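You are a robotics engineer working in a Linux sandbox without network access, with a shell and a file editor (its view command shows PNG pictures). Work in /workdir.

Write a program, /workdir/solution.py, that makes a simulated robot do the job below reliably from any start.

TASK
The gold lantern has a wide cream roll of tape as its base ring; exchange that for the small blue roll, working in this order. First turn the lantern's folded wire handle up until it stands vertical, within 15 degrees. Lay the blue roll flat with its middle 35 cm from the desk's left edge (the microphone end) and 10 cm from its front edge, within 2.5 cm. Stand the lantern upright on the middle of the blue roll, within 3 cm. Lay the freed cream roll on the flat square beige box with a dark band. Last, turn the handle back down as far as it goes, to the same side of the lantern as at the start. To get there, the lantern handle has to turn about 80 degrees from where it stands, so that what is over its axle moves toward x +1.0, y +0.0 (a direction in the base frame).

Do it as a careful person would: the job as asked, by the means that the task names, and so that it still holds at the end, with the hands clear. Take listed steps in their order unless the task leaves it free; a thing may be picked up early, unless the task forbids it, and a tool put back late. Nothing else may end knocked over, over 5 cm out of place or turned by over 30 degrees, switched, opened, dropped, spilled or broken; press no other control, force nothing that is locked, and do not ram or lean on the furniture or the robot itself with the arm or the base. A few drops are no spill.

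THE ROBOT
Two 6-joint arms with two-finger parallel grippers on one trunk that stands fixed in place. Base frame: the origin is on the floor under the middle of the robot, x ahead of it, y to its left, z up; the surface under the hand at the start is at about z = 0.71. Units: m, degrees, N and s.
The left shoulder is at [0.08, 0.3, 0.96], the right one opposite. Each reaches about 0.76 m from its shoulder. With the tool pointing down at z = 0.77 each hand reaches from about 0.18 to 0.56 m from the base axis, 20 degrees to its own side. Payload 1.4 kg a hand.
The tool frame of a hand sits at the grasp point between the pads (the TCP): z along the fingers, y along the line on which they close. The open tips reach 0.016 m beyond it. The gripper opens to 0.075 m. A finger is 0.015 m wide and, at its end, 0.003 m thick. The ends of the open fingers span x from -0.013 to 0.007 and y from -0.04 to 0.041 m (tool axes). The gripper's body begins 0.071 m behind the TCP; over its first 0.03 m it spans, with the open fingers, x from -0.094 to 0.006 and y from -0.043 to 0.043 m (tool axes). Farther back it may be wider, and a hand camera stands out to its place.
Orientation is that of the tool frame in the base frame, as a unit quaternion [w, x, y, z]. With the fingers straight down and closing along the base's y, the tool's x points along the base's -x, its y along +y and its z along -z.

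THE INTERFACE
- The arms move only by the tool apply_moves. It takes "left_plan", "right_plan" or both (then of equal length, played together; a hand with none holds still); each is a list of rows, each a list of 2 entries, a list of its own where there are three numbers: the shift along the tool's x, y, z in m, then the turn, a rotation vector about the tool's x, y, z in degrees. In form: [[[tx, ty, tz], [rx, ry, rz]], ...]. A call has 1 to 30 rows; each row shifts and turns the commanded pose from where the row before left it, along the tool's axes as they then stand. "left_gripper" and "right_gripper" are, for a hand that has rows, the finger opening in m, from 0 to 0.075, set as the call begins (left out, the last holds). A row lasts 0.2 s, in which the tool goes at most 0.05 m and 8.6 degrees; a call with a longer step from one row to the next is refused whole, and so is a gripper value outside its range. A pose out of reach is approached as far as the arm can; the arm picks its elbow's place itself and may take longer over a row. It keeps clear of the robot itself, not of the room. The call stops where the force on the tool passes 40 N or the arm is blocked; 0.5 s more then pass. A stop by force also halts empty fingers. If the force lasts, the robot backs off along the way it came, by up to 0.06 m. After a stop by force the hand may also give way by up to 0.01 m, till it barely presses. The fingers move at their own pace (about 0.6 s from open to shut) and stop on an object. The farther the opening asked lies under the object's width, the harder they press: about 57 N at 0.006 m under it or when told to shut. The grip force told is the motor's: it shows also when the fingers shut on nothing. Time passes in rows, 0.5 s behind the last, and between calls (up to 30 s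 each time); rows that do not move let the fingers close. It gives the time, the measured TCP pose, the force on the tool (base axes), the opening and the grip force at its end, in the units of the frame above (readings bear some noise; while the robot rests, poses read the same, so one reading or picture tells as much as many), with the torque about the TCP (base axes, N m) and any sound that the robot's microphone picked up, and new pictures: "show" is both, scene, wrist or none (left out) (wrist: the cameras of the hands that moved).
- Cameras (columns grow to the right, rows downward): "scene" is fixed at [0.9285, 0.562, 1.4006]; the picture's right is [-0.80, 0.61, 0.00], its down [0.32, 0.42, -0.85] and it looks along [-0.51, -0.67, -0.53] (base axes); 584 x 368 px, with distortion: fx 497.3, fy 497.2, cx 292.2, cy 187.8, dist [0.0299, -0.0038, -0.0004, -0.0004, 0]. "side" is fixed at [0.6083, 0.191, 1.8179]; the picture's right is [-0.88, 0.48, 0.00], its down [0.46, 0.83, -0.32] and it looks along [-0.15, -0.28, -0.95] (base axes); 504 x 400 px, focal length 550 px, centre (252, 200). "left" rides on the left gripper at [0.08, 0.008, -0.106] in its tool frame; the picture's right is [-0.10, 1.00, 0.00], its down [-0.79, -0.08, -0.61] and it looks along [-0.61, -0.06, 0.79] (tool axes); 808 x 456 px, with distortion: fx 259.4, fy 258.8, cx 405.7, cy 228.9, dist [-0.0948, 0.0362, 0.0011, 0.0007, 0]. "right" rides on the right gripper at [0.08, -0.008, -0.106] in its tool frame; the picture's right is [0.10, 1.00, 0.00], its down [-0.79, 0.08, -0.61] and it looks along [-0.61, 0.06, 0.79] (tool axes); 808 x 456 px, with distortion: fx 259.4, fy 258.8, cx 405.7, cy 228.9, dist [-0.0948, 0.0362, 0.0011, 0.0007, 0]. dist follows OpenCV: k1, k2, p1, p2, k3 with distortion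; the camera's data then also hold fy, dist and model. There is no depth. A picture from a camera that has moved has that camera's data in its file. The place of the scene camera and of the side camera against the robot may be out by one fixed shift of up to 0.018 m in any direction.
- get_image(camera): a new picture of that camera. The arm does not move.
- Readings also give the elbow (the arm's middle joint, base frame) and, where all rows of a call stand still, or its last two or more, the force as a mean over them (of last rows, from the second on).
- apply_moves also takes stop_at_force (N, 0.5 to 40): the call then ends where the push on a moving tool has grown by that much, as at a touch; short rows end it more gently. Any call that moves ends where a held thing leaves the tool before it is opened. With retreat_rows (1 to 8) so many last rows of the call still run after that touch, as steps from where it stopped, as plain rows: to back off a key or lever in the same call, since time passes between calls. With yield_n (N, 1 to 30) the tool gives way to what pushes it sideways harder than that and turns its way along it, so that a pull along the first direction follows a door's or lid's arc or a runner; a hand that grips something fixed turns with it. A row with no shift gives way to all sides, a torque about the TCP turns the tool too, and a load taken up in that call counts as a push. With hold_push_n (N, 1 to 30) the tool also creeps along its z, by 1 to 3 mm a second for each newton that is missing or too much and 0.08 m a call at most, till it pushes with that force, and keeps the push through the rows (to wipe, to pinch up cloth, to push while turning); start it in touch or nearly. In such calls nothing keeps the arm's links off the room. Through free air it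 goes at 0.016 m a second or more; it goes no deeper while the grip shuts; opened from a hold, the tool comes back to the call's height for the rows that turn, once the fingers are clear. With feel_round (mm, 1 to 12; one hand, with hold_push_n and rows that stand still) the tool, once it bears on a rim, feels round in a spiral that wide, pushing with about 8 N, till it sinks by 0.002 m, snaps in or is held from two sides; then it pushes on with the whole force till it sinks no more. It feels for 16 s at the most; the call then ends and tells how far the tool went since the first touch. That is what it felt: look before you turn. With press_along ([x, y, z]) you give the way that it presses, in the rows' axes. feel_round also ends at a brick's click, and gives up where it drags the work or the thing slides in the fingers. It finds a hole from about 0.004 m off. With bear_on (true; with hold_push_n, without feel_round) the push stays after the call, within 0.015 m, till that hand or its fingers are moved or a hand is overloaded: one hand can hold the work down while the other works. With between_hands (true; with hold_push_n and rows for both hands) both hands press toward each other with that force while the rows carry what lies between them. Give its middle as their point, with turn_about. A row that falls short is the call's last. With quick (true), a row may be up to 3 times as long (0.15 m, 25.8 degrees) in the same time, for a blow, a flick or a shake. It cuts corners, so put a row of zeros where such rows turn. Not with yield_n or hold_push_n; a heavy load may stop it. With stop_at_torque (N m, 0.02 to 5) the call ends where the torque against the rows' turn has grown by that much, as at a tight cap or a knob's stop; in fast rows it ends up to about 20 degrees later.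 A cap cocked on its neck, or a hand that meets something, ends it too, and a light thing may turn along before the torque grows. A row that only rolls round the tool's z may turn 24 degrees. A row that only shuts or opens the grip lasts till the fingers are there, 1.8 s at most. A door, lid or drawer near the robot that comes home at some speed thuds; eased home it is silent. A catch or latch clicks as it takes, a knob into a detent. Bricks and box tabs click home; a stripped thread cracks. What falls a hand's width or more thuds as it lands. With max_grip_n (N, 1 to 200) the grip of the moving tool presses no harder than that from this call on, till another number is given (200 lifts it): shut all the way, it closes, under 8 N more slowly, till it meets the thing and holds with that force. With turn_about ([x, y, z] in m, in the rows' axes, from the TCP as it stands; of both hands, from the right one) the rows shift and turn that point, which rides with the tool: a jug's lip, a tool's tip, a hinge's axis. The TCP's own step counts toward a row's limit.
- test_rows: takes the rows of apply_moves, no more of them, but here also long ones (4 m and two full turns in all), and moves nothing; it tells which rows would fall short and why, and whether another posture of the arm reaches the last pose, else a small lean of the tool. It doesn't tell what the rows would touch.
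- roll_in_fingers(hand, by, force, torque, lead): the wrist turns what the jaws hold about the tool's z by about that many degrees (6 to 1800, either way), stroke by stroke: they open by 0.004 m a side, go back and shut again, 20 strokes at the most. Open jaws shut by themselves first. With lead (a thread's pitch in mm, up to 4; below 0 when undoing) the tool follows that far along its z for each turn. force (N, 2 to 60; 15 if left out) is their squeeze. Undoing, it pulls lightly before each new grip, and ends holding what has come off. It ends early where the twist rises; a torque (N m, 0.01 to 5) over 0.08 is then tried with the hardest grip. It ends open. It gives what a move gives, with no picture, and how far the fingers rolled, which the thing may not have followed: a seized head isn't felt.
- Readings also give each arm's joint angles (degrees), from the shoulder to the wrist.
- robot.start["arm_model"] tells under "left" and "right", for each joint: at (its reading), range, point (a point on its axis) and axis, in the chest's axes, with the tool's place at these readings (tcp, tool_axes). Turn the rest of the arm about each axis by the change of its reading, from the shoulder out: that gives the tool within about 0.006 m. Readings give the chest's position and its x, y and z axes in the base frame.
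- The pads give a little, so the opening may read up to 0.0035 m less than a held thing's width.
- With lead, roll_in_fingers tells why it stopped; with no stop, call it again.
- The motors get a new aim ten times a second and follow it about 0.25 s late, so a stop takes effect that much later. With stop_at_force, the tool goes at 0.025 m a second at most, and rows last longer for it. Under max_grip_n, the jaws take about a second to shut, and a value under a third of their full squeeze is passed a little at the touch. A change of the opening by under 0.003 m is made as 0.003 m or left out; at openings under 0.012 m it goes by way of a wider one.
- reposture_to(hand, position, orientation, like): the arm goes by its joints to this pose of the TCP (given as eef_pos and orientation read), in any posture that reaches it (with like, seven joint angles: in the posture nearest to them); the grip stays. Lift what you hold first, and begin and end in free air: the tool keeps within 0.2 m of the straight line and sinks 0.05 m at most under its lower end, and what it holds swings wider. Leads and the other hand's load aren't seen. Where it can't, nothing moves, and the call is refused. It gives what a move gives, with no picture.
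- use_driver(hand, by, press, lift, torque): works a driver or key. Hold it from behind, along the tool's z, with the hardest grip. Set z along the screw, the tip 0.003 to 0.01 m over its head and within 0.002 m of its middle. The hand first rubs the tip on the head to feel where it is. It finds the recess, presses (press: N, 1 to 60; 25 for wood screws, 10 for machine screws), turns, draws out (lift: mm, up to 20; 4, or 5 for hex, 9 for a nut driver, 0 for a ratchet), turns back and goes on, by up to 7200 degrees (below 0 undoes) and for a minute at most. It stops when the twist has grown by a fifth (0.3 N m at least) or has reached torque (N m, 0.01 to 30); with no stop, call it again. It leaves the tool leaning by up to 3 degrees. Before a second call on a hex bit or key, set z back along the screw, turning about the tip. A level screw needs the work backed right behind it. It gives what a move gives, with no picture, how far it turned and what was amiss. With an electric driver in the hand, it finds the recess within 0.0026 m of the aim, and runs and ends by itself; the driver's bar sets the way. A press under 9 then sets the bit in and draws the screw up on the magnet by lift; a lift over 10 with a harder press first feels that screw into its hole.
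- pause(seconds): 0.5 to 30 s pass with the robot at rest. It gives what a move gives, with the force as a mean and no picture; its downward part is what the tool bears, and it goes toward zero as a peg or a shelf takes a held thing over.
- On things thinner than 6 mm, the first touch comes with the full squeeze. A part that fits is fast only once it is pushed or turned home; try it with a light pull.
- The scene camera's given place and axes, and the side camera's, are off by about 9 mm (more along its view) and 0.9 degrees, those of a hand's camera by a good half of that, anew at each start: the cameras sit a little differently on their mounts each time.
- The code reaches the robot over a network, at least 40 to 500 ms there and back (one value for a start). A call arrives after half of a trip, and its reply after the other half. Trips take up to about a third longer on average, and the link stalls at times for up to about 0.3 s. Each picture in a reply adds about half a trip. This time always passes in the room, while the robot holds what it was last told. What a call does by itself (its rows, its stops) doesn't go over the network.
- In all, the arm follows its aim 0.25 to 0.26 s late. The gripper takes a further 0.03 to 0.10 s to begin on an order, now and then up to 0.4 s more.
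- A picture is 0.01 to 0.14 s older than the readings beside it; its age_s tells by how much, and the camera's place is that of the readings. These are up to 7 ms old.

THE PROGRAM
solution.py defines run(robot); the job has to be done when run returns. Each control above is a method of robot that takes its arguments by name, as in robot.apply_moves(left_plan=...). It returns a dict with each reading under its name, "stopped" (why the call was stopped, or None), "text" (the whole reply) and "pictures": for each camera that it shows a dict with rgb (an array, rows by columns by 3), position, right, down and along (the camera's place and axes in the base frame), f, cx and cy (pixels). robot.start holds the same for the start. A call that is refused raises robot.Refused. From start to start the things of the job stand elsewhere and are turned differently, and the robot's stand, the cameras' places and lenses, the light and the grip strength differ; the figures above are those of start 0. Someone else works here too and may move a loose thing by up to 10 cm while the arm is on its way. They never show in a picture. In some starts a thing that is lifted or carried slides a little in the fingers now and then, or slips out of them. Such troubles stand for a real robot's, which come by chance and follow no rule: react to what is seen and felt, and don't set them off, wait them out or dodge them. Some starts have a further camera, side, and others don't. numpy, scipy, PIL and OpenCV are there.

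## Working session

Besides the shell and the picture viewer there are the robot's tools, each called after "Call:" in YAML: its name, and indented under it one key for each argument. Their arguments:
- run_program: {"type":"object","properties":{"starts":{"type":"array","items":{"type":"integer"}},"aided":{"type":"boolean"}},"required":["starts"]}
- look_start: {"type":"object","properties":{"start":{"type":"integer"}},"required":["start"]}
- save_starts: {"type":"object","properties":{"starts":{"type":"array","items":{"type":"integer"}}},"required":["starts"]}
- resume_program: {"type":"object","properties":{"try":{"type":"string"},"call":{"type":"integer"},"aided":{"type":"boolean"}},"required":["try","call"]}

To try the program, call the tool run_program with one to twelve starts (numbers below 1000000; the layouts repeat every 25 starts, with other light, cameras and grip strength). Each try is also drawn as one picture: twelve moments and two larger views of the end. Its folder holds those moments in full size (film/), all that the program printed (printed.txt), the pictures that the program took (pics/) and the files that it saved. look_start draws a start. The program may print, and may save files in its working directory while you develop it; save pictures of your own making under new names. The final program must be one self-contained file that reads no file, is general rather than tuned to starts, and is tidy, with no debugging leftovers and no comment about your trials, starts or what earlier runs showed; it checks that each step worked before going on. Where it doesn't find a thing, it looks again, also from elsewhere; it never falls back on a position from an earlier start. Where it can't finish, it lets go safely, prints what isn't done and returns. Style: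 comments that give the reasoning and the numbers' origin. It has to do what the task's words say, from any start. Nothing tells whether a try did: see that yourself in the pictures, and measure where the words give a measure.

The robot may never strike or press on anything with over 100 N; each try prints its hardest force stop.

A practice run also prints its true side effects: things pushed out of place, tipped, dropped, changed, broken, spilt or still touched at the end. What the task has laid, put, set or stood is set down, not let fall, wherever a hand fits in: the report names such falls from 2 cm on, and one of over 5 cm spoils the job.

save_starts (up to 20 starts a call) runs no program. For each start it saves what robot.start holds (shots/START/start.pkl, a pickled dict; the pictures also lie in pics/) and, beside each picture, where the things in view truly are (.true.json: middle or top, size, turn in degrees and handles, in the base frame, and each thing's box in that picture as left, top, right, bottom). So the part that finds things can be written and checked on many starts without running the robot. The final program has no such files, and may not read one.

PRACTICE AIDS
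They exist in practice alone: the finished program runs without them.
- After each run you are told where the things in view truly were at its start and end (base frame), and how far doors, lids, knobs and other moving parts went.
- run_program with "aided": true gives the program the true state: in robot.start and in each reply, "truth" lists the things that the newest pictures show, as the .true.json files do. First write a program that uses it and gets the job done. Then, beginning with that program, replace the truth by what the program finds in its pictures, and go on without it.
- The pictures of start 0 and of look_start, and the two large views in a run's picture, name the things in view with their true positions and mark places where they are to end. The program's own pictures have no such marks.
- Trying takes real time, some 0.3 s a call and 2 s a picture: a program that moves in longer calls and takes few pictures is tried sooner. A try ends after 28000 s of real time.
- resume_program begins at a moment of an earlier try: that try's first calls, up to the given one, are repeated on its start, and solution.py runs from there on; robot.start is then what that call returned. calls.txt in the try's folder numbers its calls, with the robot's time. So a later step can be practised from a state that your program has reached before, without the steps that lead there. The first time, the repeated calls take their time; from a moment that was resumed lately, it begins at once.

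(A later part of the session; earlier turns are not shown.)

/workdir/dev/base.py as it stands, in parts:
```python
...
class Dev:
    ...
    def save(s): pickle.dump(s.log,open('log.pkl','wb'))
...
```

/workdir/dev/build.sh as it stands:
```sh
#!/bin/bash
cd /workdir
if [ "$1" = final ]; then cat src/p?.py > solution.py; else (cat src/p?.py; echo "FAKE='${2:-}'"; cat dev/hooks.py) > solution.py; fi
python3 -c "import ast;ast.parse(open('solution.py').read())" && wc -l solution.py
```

View /workdir/runs/034_start240/film.png

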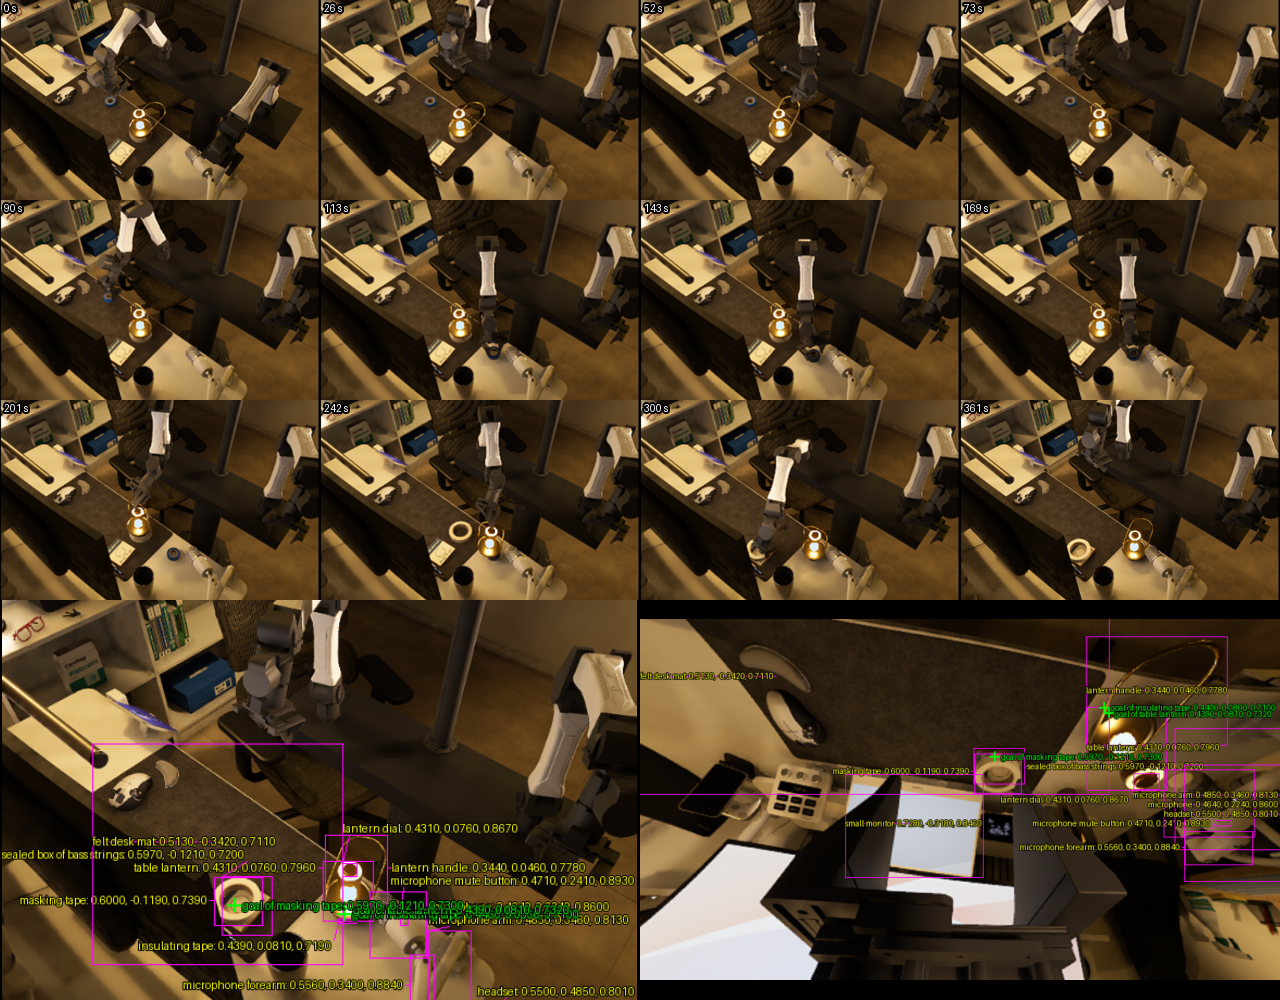

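View /workdir/runs/034_start238/film.png

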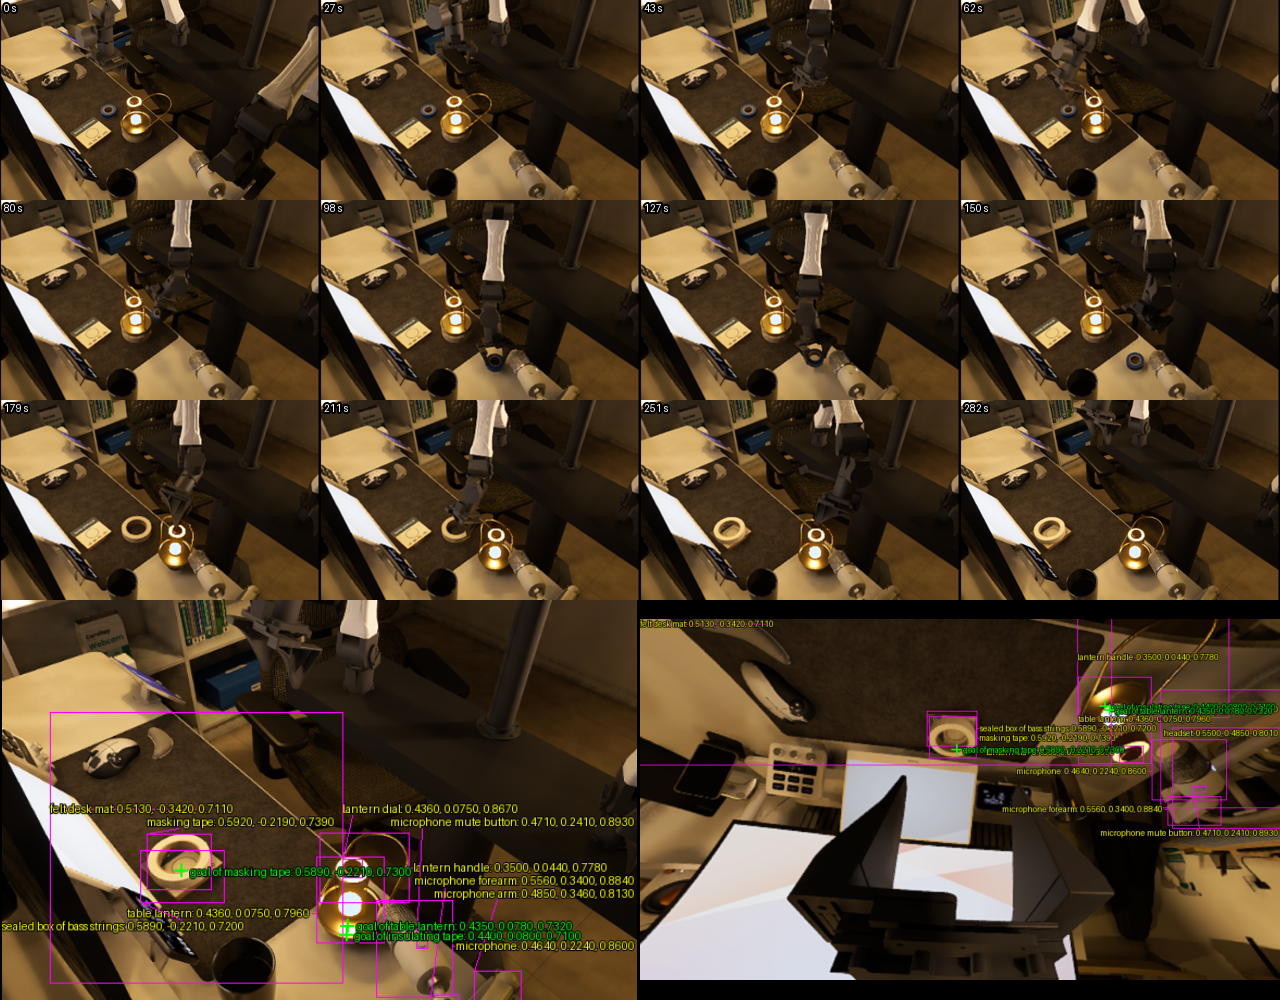

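```bash
cd /workdir; ls runs/034_start240/pics/*.png | xargs -n1 basename | tr '\n' ' '; sed -n 94,127p runs/034_start240/calls.txt | tr '\n' ';'; python3 - <<'E'
from PIL import Image,ImageDraw
import glob
def sheet(files,out,cols=3):
    ims=[Image.open(f).convert('RGB').point(lambda v:255*(v/255)**.7).resize((606,342)) for f in files]
    S=Image.new('RGB',(606*cols,342*((len(ims)+cols-1)//cols)))
    for i,(im,f) in enumerate(zip(ims,files)):
        ImageDraw.Draw(im).text((4,4),f[9:],fill=(0,255,0));S.paste(im,(606*(i%cols),342*(i//cols)))
    S.save(out)
def pics(s): return sorted(f for f in glob.glob(f'runs/034_start{s}/pics/*.png') if '/000' not in f)
p=pics(240); sheet(p[10:25],'dev/s240.png')
sheet(pics(237)[10:13]+pics(238)[10:13]+pics(239)[10:16],'dev/s237.png')
E
```

```text
000_left.png 000_right.png 000_scene.png 000_side.png 004_right.png 007_left.png 009_left.png 013_right.png 016_right.png 021_right.png 040_right.png 043_right.png 045_right.png 050_right.png 063_right.png 077_right.png 080_right.png 083_right.png 094_right.png 110_right.png 113_right.png 115_right.png 119_right.png 131_right.png 133_right.png 138_right.png 146_right.png 149_right.png 156_right.png 158_right.png 161_right.png 163_right.png 165_right.png 174_right.png 187_right.png 189_right.png 192_right.png 194_right.png 208_right.png 94 192.2 s get_image;95 194.1 s apply_moves;96 195.2 s apply_moves;97 197.4 s apply_moves;98 200.5 s apply_moves;99 202.7 s apply_moves;100 204.4 s apply_moves;101 206.5 s apply_moves;102 208.8 s apply_moves;103 214.5 s apply_moves;104 215.2 s get_image;105 221.5 s apply_moves;106 222.1 s get_image;107 224.2 s apply_moves;108 225.5 s apply_moves;109 226.7 s apply_moves;110 227.2 s get_image;111 229.2 s apply_moves;112 230.4 s apply_moves;113 232.3 s apply_moves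;114 235.3 s apply_moves;115 236.8 s apply_moves;116 242.4 s apply_moves;117 242.8 s get_image;118 246.7 s apply_moves;119 248.6 s apply_moves;120 249.1 s get_image;121 251.3 s apply_moves;122 253.2 s apply_moves;123 255.3 s apply_moves;124 257.8 s apply_moves;125 263.2 s apply_moves;126 263.7 s get_image;127 267.1 s apply_moves;
```

View /workdir/dev/s240.png

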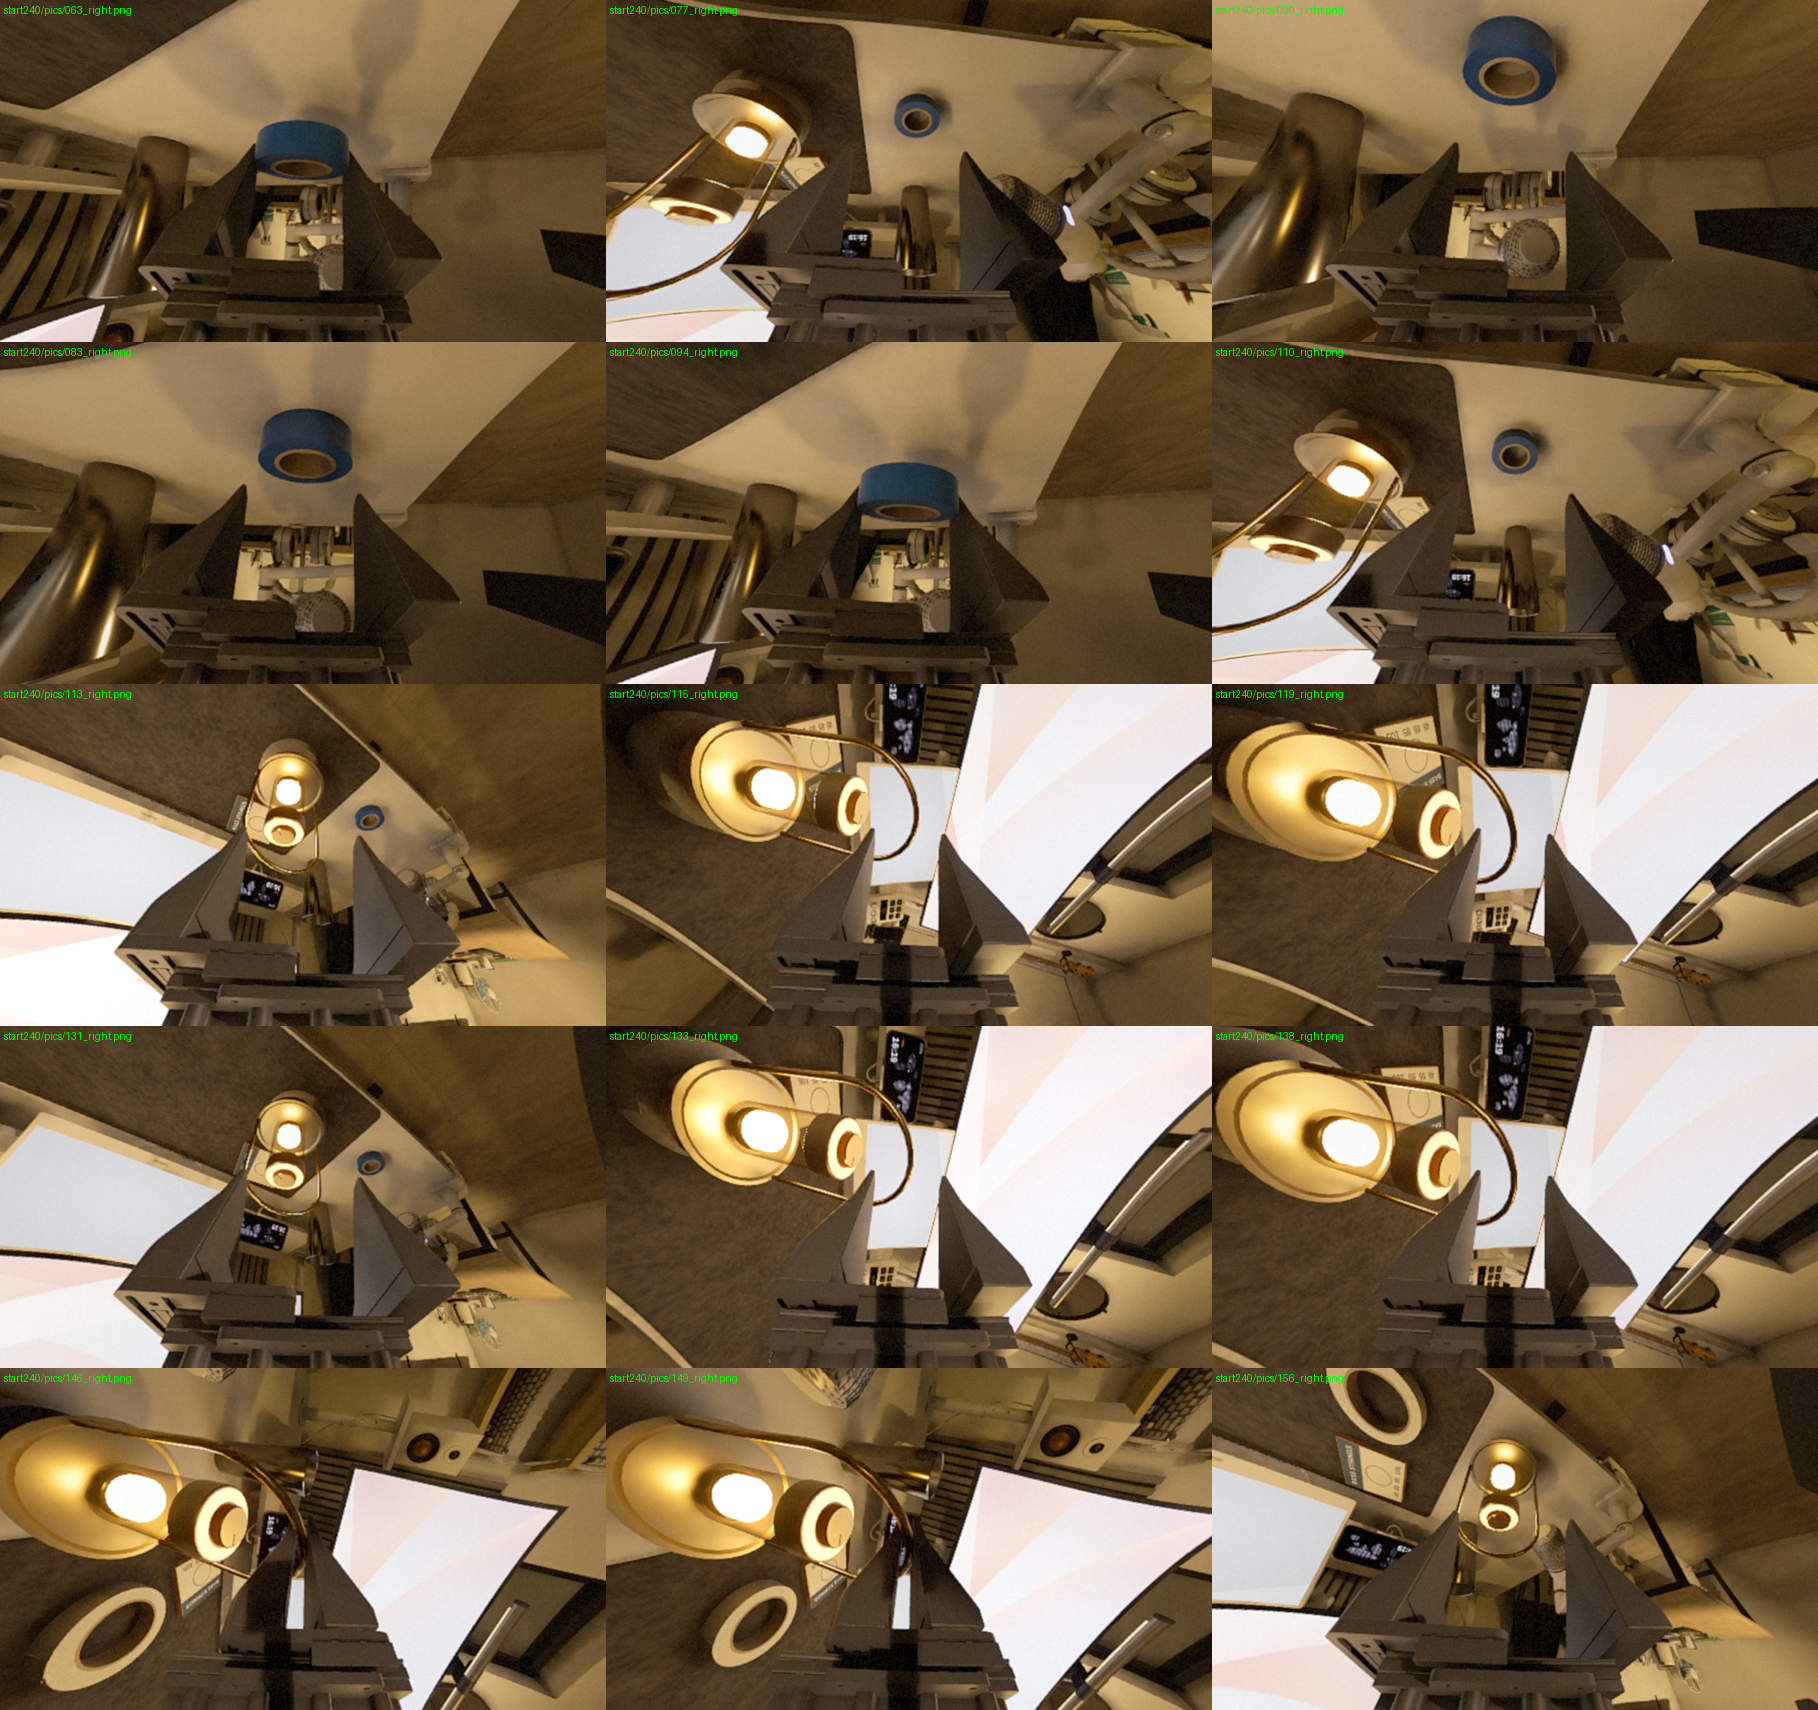

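View /workdir/dev/s237.png

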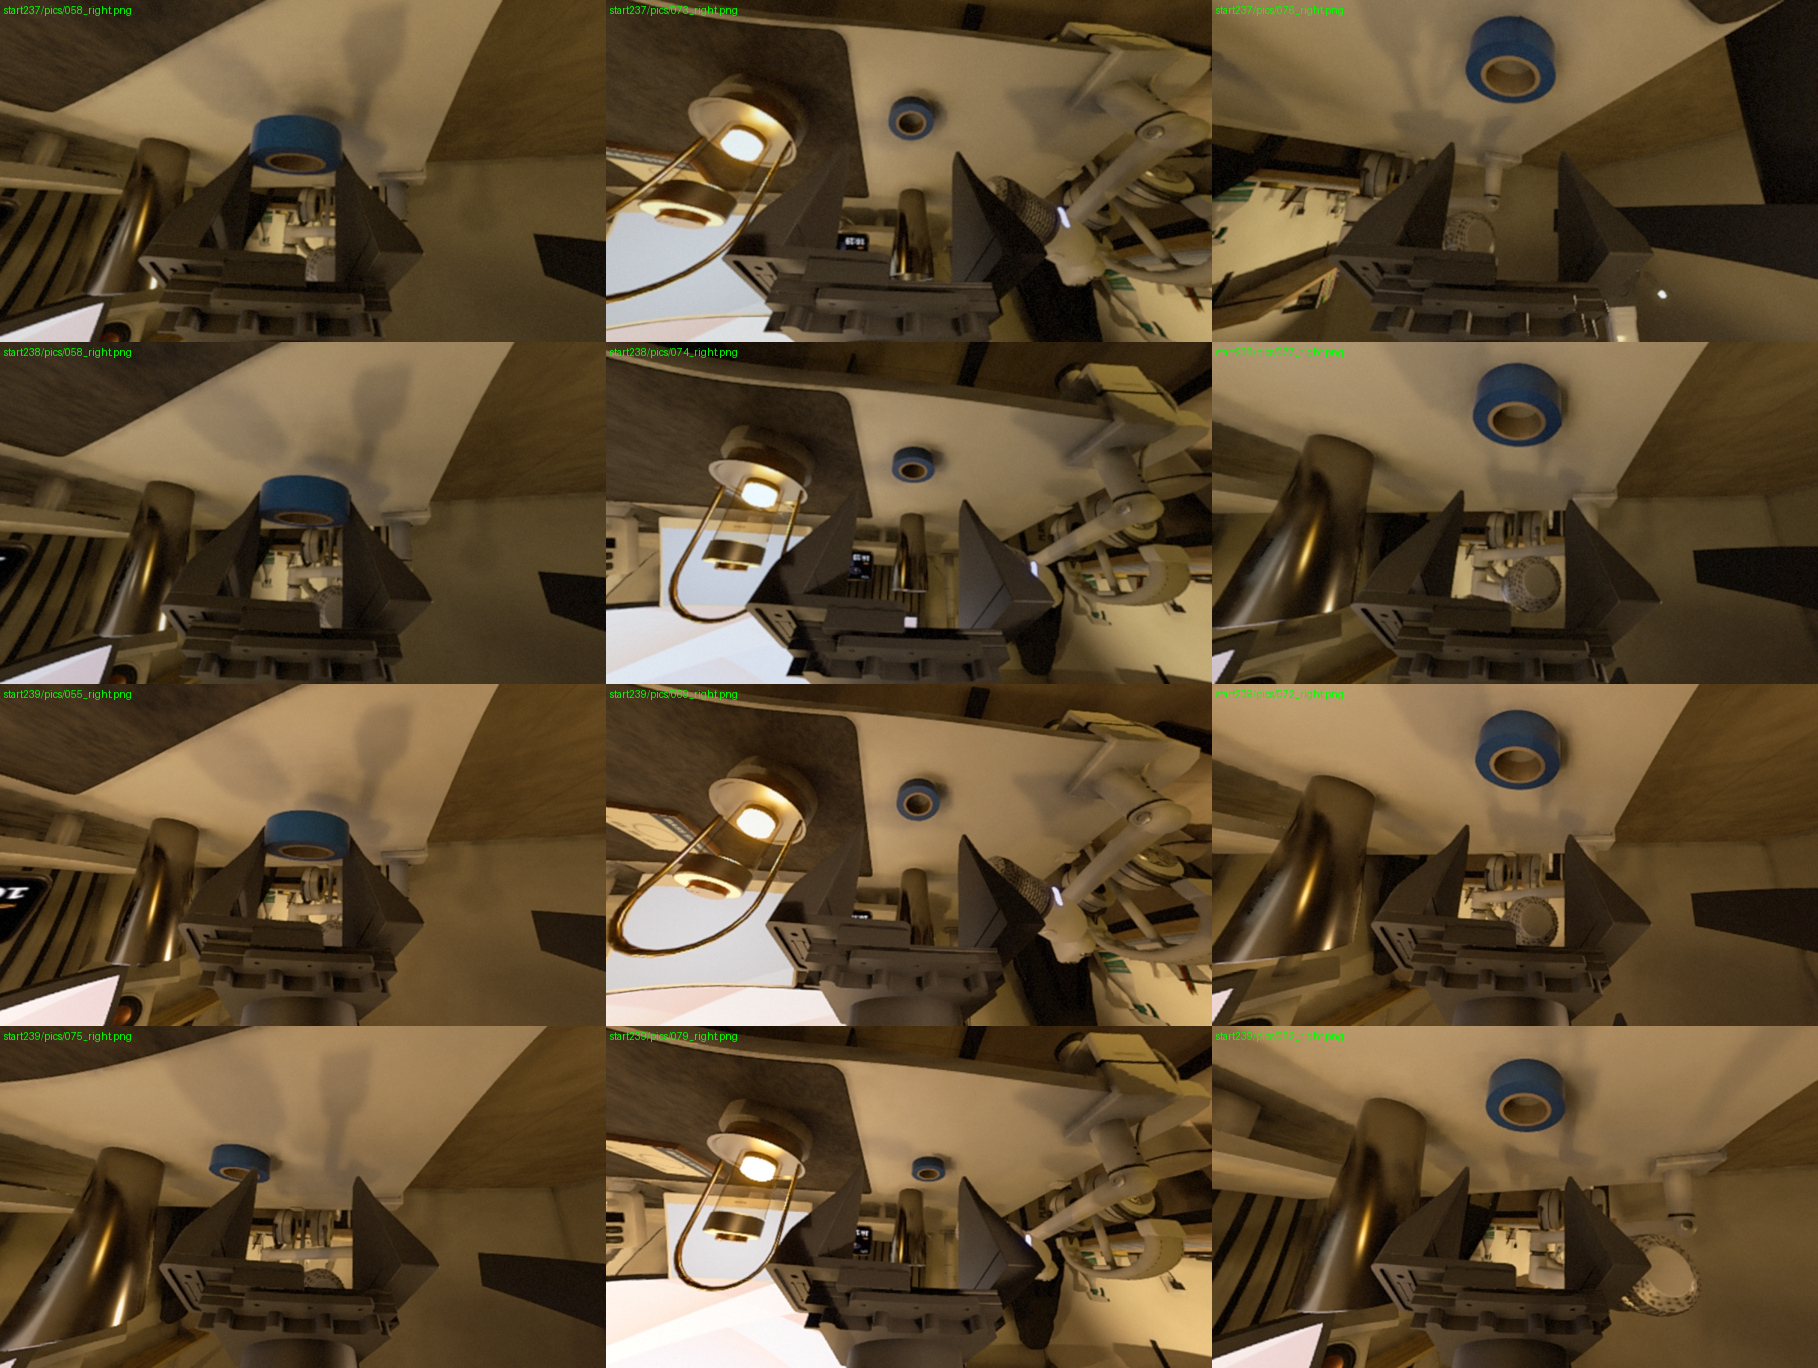

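```bash
cd /workdir; dev/build.sh 0
```

```text
1489 solution.py
```

Call:
run_program:
  starts: [237,238,239,240]
  aided: true

```text
start 237: the program ran to its end; ended at 233 s after 134 calls; force stops 0; side effects: none; picture: runs/035_start237/film.png
truly, at the start (base frame, m): lantern handle middle [0.358, -0.12, 0.787], turned to 80.0 degrees (shut -80.0, open 80.0); insulating tape middle [0.382, -0.392, 0.722], turned -46.0 degrees; desk left side top [0.47, 0.12, 0.71], turned -90.0 degrees; table lantern middle [0.45, -0.12, 0.805], turned -90.0 degrees; masking tape middle [0.45, -0.12, 0.725], turned -90.0 degrees; sealed box of bass strings middle [0.596, -0.378, 0.72], turned 72.0 degrees; microphone mute button middle [0.471, 0.241, 0.893], slid to -0.0 (shut 0.0, open 0.002); microphone middle [0.464, 0.224, 0.86], turned to -0.0 degrees (shut -10.0, open 45.0); microphone arm middle [0.485, 0.346, 0.813], turned to 0.0 degrees (shut -50.0, open 15.0); microphone forearm middle [0.556, 0.34, 0.884], turned to -0.0 degrees (shut -40.0, open 60.0); lantern dial middle [0.45, -0.12, 0.876], turned to 120.0 degrees (shut 0.0, open 180.0); felt desk mat middle [0.513, -0.342, 0.711], turned -90.0 degrees; headset middle [0.55, 0.485, 0.801], turned -90.0 degrees; small monitor middle [0.728, -0.318, 0.846], turned to -0.0 degrees (shut 0.0, open 20.0); palm pad middle [0.429, -0.59, 0.72]; thumb ball middle [0.547, -0.569, 0.74], turned to -0.0 degrees (shut 0.0, open 360.0)
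truly, at the end (base frame, m): lantern handle middle [0.357, 0.055, 0.778], turned to 80.0 degrees (shut -80.0, open 80.0); insulating tape middle [0.442, 0.085, 0.719], turned 14.0 degrees; desk left side top [0.47, 0.12, 0.71], turned -90.0 degrees; table lantern middle [0.444, 0.084, 0.796], turned -72.0 degrees; masking tape middle [0.597, -0.375, 0.739], turned -92.0 degrees; sealed box of bass strings middle [0.596, -0.378, 0.72], turned 72.0 degrees; microphone mute button middle [0.471, 0.241, 0.893], slid to -0.0 (shut 0.0, open 0.002); microphone arm middle [0.485, 0.346, 0.813], turned to 0.0 degrees (shut -50.0, open 15.0); microphone forearm middle [0.556, 0.34, 0.884], turned to -0.0 degrees (shut -40.0, open 60.0); microphone middle [0.464, 0.224, 0.86], turned to -0.0 degrees (shut -10.0, open 45.0); lantern dial middle [0.444, 0.083, 0.867], turned to 120.0 degrees (shut 0.0, open 180.0); headset middle [0.55, 0.485, 0.801], turned -90.0 degrees; felt desk mat middle [0.513, -0.342, 0.711], turned -90.0 degrees; small monitor middle [0.728, -0.318, 0.846], turned to -0.0 degrees (shut 0.0, open 20.0)
truly, parts that move: lantern handle turns from -80 (shut) to 80 (open) degrees: 80 at the start, -0.4 to 80 on the way, 80 at the end; microphone mute button slides from 0 (shut) to 2 (open) mm: -0 at the start, -0 to -0 on the way, -0 at the end; microphone turns from -10 (shut) to 45 (open) degrees: -0 at the start, -0 to -0 on the way, -0 at the end; microphone arm turns from -50 (shut) to 15 (open) degrees: 0 at the start, 0 to 0 on the way, 0 at the end; microphone forearm turns from -40 (shut) to 60 (open) degrees: -0 at the start, -0 to -0 on the way, -0 at the end; lantern dial turns from 0 (shut) to 180 (open) degrees: 120 at the start, 120 to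 120 on the way, 120 at the end; small monitor turns from 0 (shut) to 20 (open) degrees: -0 at the start, -0 to -0 on the way, -0 at the end; thumb ball turns from 0 (shut) to 360 (open) degrees: -0 at the start, -0 to -0 on the way, -0 at the end

start 238: the program ran to its end; ended at 253 s after 147 calls; force stops 0; side effects: none; picture: runs/035_start238/film.png
truly, at the start (base frame, m): lantern handle middle [0.358, -0.12, 0.787], turned to 80.0 degrees (shut -80.0, open 80.0); insulating tape middle [0.477, -0.272, 0.722], turned -167.0 degrees; desk left side top [0.47, 0.12, 0.71], turned -90.0 degrees; table lantern middle [0.45, -0.12, 0.805], turned -90.0 degrees; masking tape middle [0.45, -0.12, 0.725], turned -90.0 degrees; sealed box of bass strings middle [0.589, -0.221, 0.72], turned -174.0 degrees; microphone mute button middle [0.471, 0.241, 0.893], slid to -0.0 (shut 0.0, open 0.002); microphone middle [0.464, 0.224, 0.86], turned to -0.0 degrees (shut -10.0, open 45.0); microphone arm middle [0.485, 0.346, 0.813], turned to 0.0 degrees (shut -50.0, open 15.0); microphone forearm middle [0.556, 0.34, 0.884], turned to -0.0 degrees (shut -40.0, open 60.0); lantern dial middle [0.45, -0.12, 0.876], turned to 120.0 degrees (shut 0.0, open 180.0); felt desk mat middle [0.513, -0.342, 0.711], turned -90.0 degrees; headset middle [0.55, 0.485, 0.801], turned -90.0 degrees; palm pad middle [0.429, -0.59, 0.72]; small monitor middle [0.728, -0.318, 0.846], turned to -0.0 degrees (shut 0.0, open 20.0); thumb ball middle [0.547, -0.569, 0.74], turned to -0.0 degrees (shut 0.0, open 360.0)
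truly, at the end (base frame, m): lantern handle middle [0.357, 0.053, 0.778], turned to 80.0 degrees (shut -80.0, open 80.0); insulating tape middle [0.443, 0.085, 0.719], turned -105.0 degrees; desk left side top [0.47, 0.12, 0.71], turned -90.0 degrees; table lantern middle [0.443, 0.086, 0.796], turned -69.0 degrees; masking tape middle [0.591, -0.219, 0.739], turned -92.0 degrees; sealed box of bass strings middle [0.589, -0.221, 0.72], turned -174.0 degrees; microphone mute button middle [0.471, 0.241, 0.893], slid to -0.0 (shut 0.0, open 0.002); microphone arm middle [0.485, 0.346, 0.813], turned to 0.0 degrees (shut -50.0, open 15.0); microphone forearm middle [0.556, 0.34, 0.884], turned to -0.0 degrees (shut -40.0, open 60.0); microphone middle [0.464, 0.224, 0.86], turned to -0.0 degrees (shut -10.0, open 45.0); lantern dial middle [0.443, 0.086, 0.867], turned to 120.0 degrees (shut 0.0, open 180.0); headset middle [0.55, 0.485, 0.801], turned -90.0 degrees; felt desk mat middle [0.513, -0.342, 0.711], turned -90.0 degrees
truly, parts that move: lantern handle turns from -80 (shut) to 80 (open) degrees: 80 at the start, 1.5 to 80 on the way, 80 at the end; microphone mute button slides from 0 (shut) to 2 (open) mm: -0 at the start, -0 to -0 on the way, -0 at the end; microphone turns from -10 (shut) to 45 (open) degrees: -0 at the start, -0 to -0 on the way, -0 at the end; microphone arm turns from -50 (shut) to 15 (open) degrees: 0 at the start, 0 to 0 on the way, 0 at the end; microphone forearm turns from -40 (shut) to 60 (open) degrees: -0 at the start, -0 to -0 on the way, -0 at the end; lantern dial turns from 0 (shut) to 180 (open) degrees: 120 at the start, 120 to 120 on the way, 120 at the end; small monitor turns from 0 (shut) to 20 (open) degrees: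 -0 at the start, -0 to -0 on the way, -0 at the end; thumb ball turns from 0 (shut) to 360 (open) degrees: -0 at the start, -0 to -0 on the way, -0 at the end

start 239: the program ran to its end; ended at 230 s after 140 calls; force stops 0; side effects: none; picture: runs/035_start239/film.png
truly, at the start (base frame, m): lantern handle middle [0.358, -0.12, 0.787], turned to 80.0 degrees (shut -80.0, open 80.0); insulating tape middle [0.397, -0.337, 0.722], turned 46.0 degrees; desk left side top [0.47, 0.12, 0.71], turned -90.0 degrees; table lantern middle [0.45, -0.12, 0.805], turned -90.0 degrees; masking tape middle [0.45, -0.12, 0.725], turned -90.0 degrees; sealed box of bass strings middle [0.554, -0.371, 0.72], turned -6.0 degrees; microphone mute button middle [0.471, 0.241, 0.893], slid to -0.0 (shut 0.0, open 0.002); microphone middle [0.464, 0.224, 0.86], turned to -0.0 degrees (shut -10.0, open 45.0); microphone arm middle [0.485, 0.346, 0.813], turned to 0.0 degrees (shut -50.0, open 15.0); microphone forearm middle [0.556, 0.34, 0.884], turned to -0.0 degrees (shut -40.0, open 60.0); lantern dial middle [0.45, -0.12, 0.876], turned to 120.0 degrees (shut 0.0, open 180.0); felt desk mat middle [0.513, -0.342, 0.711], turned -90.0 degrees; headset middle [0.55, 0.485, 0.801], turned -90.0 degrees; small monitor middle [0.728, -0.318, 0.846], turned to -0.0 degrees (shut 0.0, open 20.0); palm pad middle [0.429, -0.59, 0.72]; thumb ball middle [0.547, -0.569, 0.74], turned to -0.0 degrees (shut 0.0, open 360.0)
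truly, at the end (base frame, m): lantern handle middle [0.352, 0.056, 0.778], turned to 80.0 degrees (shut -80.0, open 80.0); insulating tape middle [0.441, 0.086, 0.719], turned 106.0 degrees; desk left side top [0.47, 0.12, 0.71], turned -90.0 degrees; table lantern middle [0.438, 0.087, 0.796], turned -71.0 degrees; masking tape middle [0.553, -0.37, 0.739], turned -92.0 degrees; sealed box of bass strings middle [0.554, -0.371, 0.72], turned -6.0 degrees; microphone mute button middle [0.471, 0.241, 0.893], slid to -0.0 (shut 0.0, open 0.002); microphone arm middle [0.485, 0.346, 0.813], turned to 0.0 degrees (shut -50.0, open 15.0); microphone forearm middle [0.556, 0.34, 0.884], turned to -0.0 degrees (shut -40.0, open 60.0); microphone middle [0.464, 0.224, 0.86], turned to -0.0 degrees (shut -10.0, open 45.0); lantern dial middle [0.438, 0.087, 0.867], turned to 120.0 degrees (shut 0.0, open 180.0); felt desk mat middle [0.513, -0.342, 0.711], turned -90.0 degrees; headset middle [0.55, 0.485, 0.801], turned -90.0 degrees; small monitor middle [0.728, -0.318, 0.846], turned to -0.0 degrees (shut 0.0, open 20.0)
truly, parts that move: lantern handle turns from -80 (shut) to 80 (open) degrees: 80 at the start, 0.6 to 80 on the way, 80 at the end; microphone mute button slides from 0 (shut) to 2 (open) mm: -0 at the start, -0 to -0 on the way, -0 at the end; microphone turns from -10 (shut) to 45 (open) degrees: -0 at the start, -0 to -0 on the way, -0 at the end; microphone arm turns from -50 (shut) to 15 (open) degrees: 0 at the start, 0 to 0 on the way, 0 at the end; microphone forearm turns from -40 (shut) to 60 (open) degrees: -0 at the start, -0 to -0 on the way, -0 at the end; lantern dial turns from 0 (shut) to 180 (open) degrees: 120 at the start, 120 to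 120 on the way, 120 at the end; small monitor turns from 0 (shut) to 20 (open) degrees: -0 at the start, -0 to -0 on the way, -0 at the end; thumb ball turns from 0 (shut) to 360 (open) degrees: -0 at the start, -0 to -0 on the way, -0 at the end

start 240: the program ran to its end; ended at 357 s after 174 calls; force stops 0; side effects: none; picture: runs/035_start240/film.png
truly, at the start (base frame, m): lantern handle middle [0.358, -0.12, 0.787], turned to 80.0 degrees (shut -80.0, open 80.0); insulating tape middle [0.412, -0.383, 0.722], turned 113.0 degrees; desk left side top [0.47, 0.12, 0.71], turned -90.0 degrees; table lantern middle [0.45, -0.12, 0.805], turned -90.0 degrees; masking tape middle [0.45, -0.12, 0.725], turned -90.0 degrees; sealed box of bass strings middle [0.597, -0.121, 0.72], turned -174.0 degrees; microphone mute button middle [0.471, 0.241, 0.893], slid to -0.0 (shut 0.0, open 0.002); microphone middle [0.464, 0.224, 0.86], turned to -0.0 degrees (shut -10.0, open 45.0); microphone arm middle [0.485, 0.346, 0.813], turned to 0.0 degrees (shut -50.0, open 15.0); microphone forearm middle [0.556, 0.34, 0.884], turned to -0.0 degrees (shut -40.0, open 60.0); lantern dial middle [0.45, -0.12, 0.876], turned to 120.0 degrees (shut 0.0, open 180.0); felt desk mat middle [0.513, -0.342, 0.711], turned -90.0 degrees; headset middle [0.55, 0.485, 0.801], turned -90.0 degrees; small monitor middle [0.728, -0.318, 0.846], turned to -0.0 degrees (shut 0.0, open 20.0); palm pad middle [0.429, -0.59, 0.72]; thumb ball middle [0.547, -0.569, 0.74], turned to -0.0 degrees (shut 0.0, open 360.0)
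truly, at the end (base frame, m): lantern handle middle [0.349, 0.043, 0.778], turned to 80.0 degrees (shut -80.0, open 80.0); insulating tape middle [0.439, 0.085, 0.719], turned -175.0 degrees; desk left side top [0.47, 0.12, 0.71], turned -90.0 degrees; table lantern middle [0.435, 0.075, 0.796], turned -69.0 degrees; masking tape middle [0.602, -0.12, 0.739], turned -91.0 degrees; sealed box of bass strings middle [0.598, -0.121, 0.72], turned -174.0 degrees; microphone mute button middle [0.471, 0.241, 0.893], slid to -0.0 (shut 0.0, open 0.002); microphone arm middle [0.485, 0.346, 0.813], turned to 0.0 degrees (shut -50.0, open 15.0); microphone forearm middle [0.556, 0.34, 0.884], turned to -0.0 degrees (shut -40.0, open 60.0); microphone middle [0.464, 0.224, 0.86], turned to -0.0 degrees (shut -10.0, open 45.0); lantern dial middle [0.435, 0.075, 0.867], turned to 120.0 degrees (shut 0.0, open 180.0); felt desk mat middle [0.513, -0.342, 0.711], turned -90.0 degrees; headset middle [0.55, 0.485, 0.801], turned -90.0 degrees; small monitor middle [0.728, -0.318, 0.846], turned to -0.0 degrees (shut 0.0, open 20.0); brown phone middle [0.707, -0.059, 0.828], turned 1.0 degrees
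truly, parts that move: lantern handle turns from -80 (shut) to 80 (open) degrees: 80 at the start, 0.4 to 80 on the way, 80 at the end; microphone mute button slides from 0 (shut) to 2 (open) mm: -0 at the start, -0 to -0 on the way, -0 at the end; microphone turns from -10 (shut) to 45 (open) degrees: -0 at the start, -0 to -0 on the way, -0 at the end; microphone arm turns from -50 (shut) to 15 (open) degrees: 0 at the start, 0 to 0 on the way, 0 at the end; microphone forearm turns from -40 (shut) to 60 (open) degrees: -0 at the start, -0 to -0 on the way, -0 at the end; lantern dial turns from 0 (shut) to 180 (open) degrees: 120 at the start, 120 to 120 on the way, 120 at the end; small monitor turns from 0 (shut) to 20 (open) degrees: -0 at the start, -0 to -0 on the way, -0 at the end; thumb ball turns from 0 (shut) to 360 (open) degrees: -0 at the start, -0 to -0 on the way, -0 at the end
```

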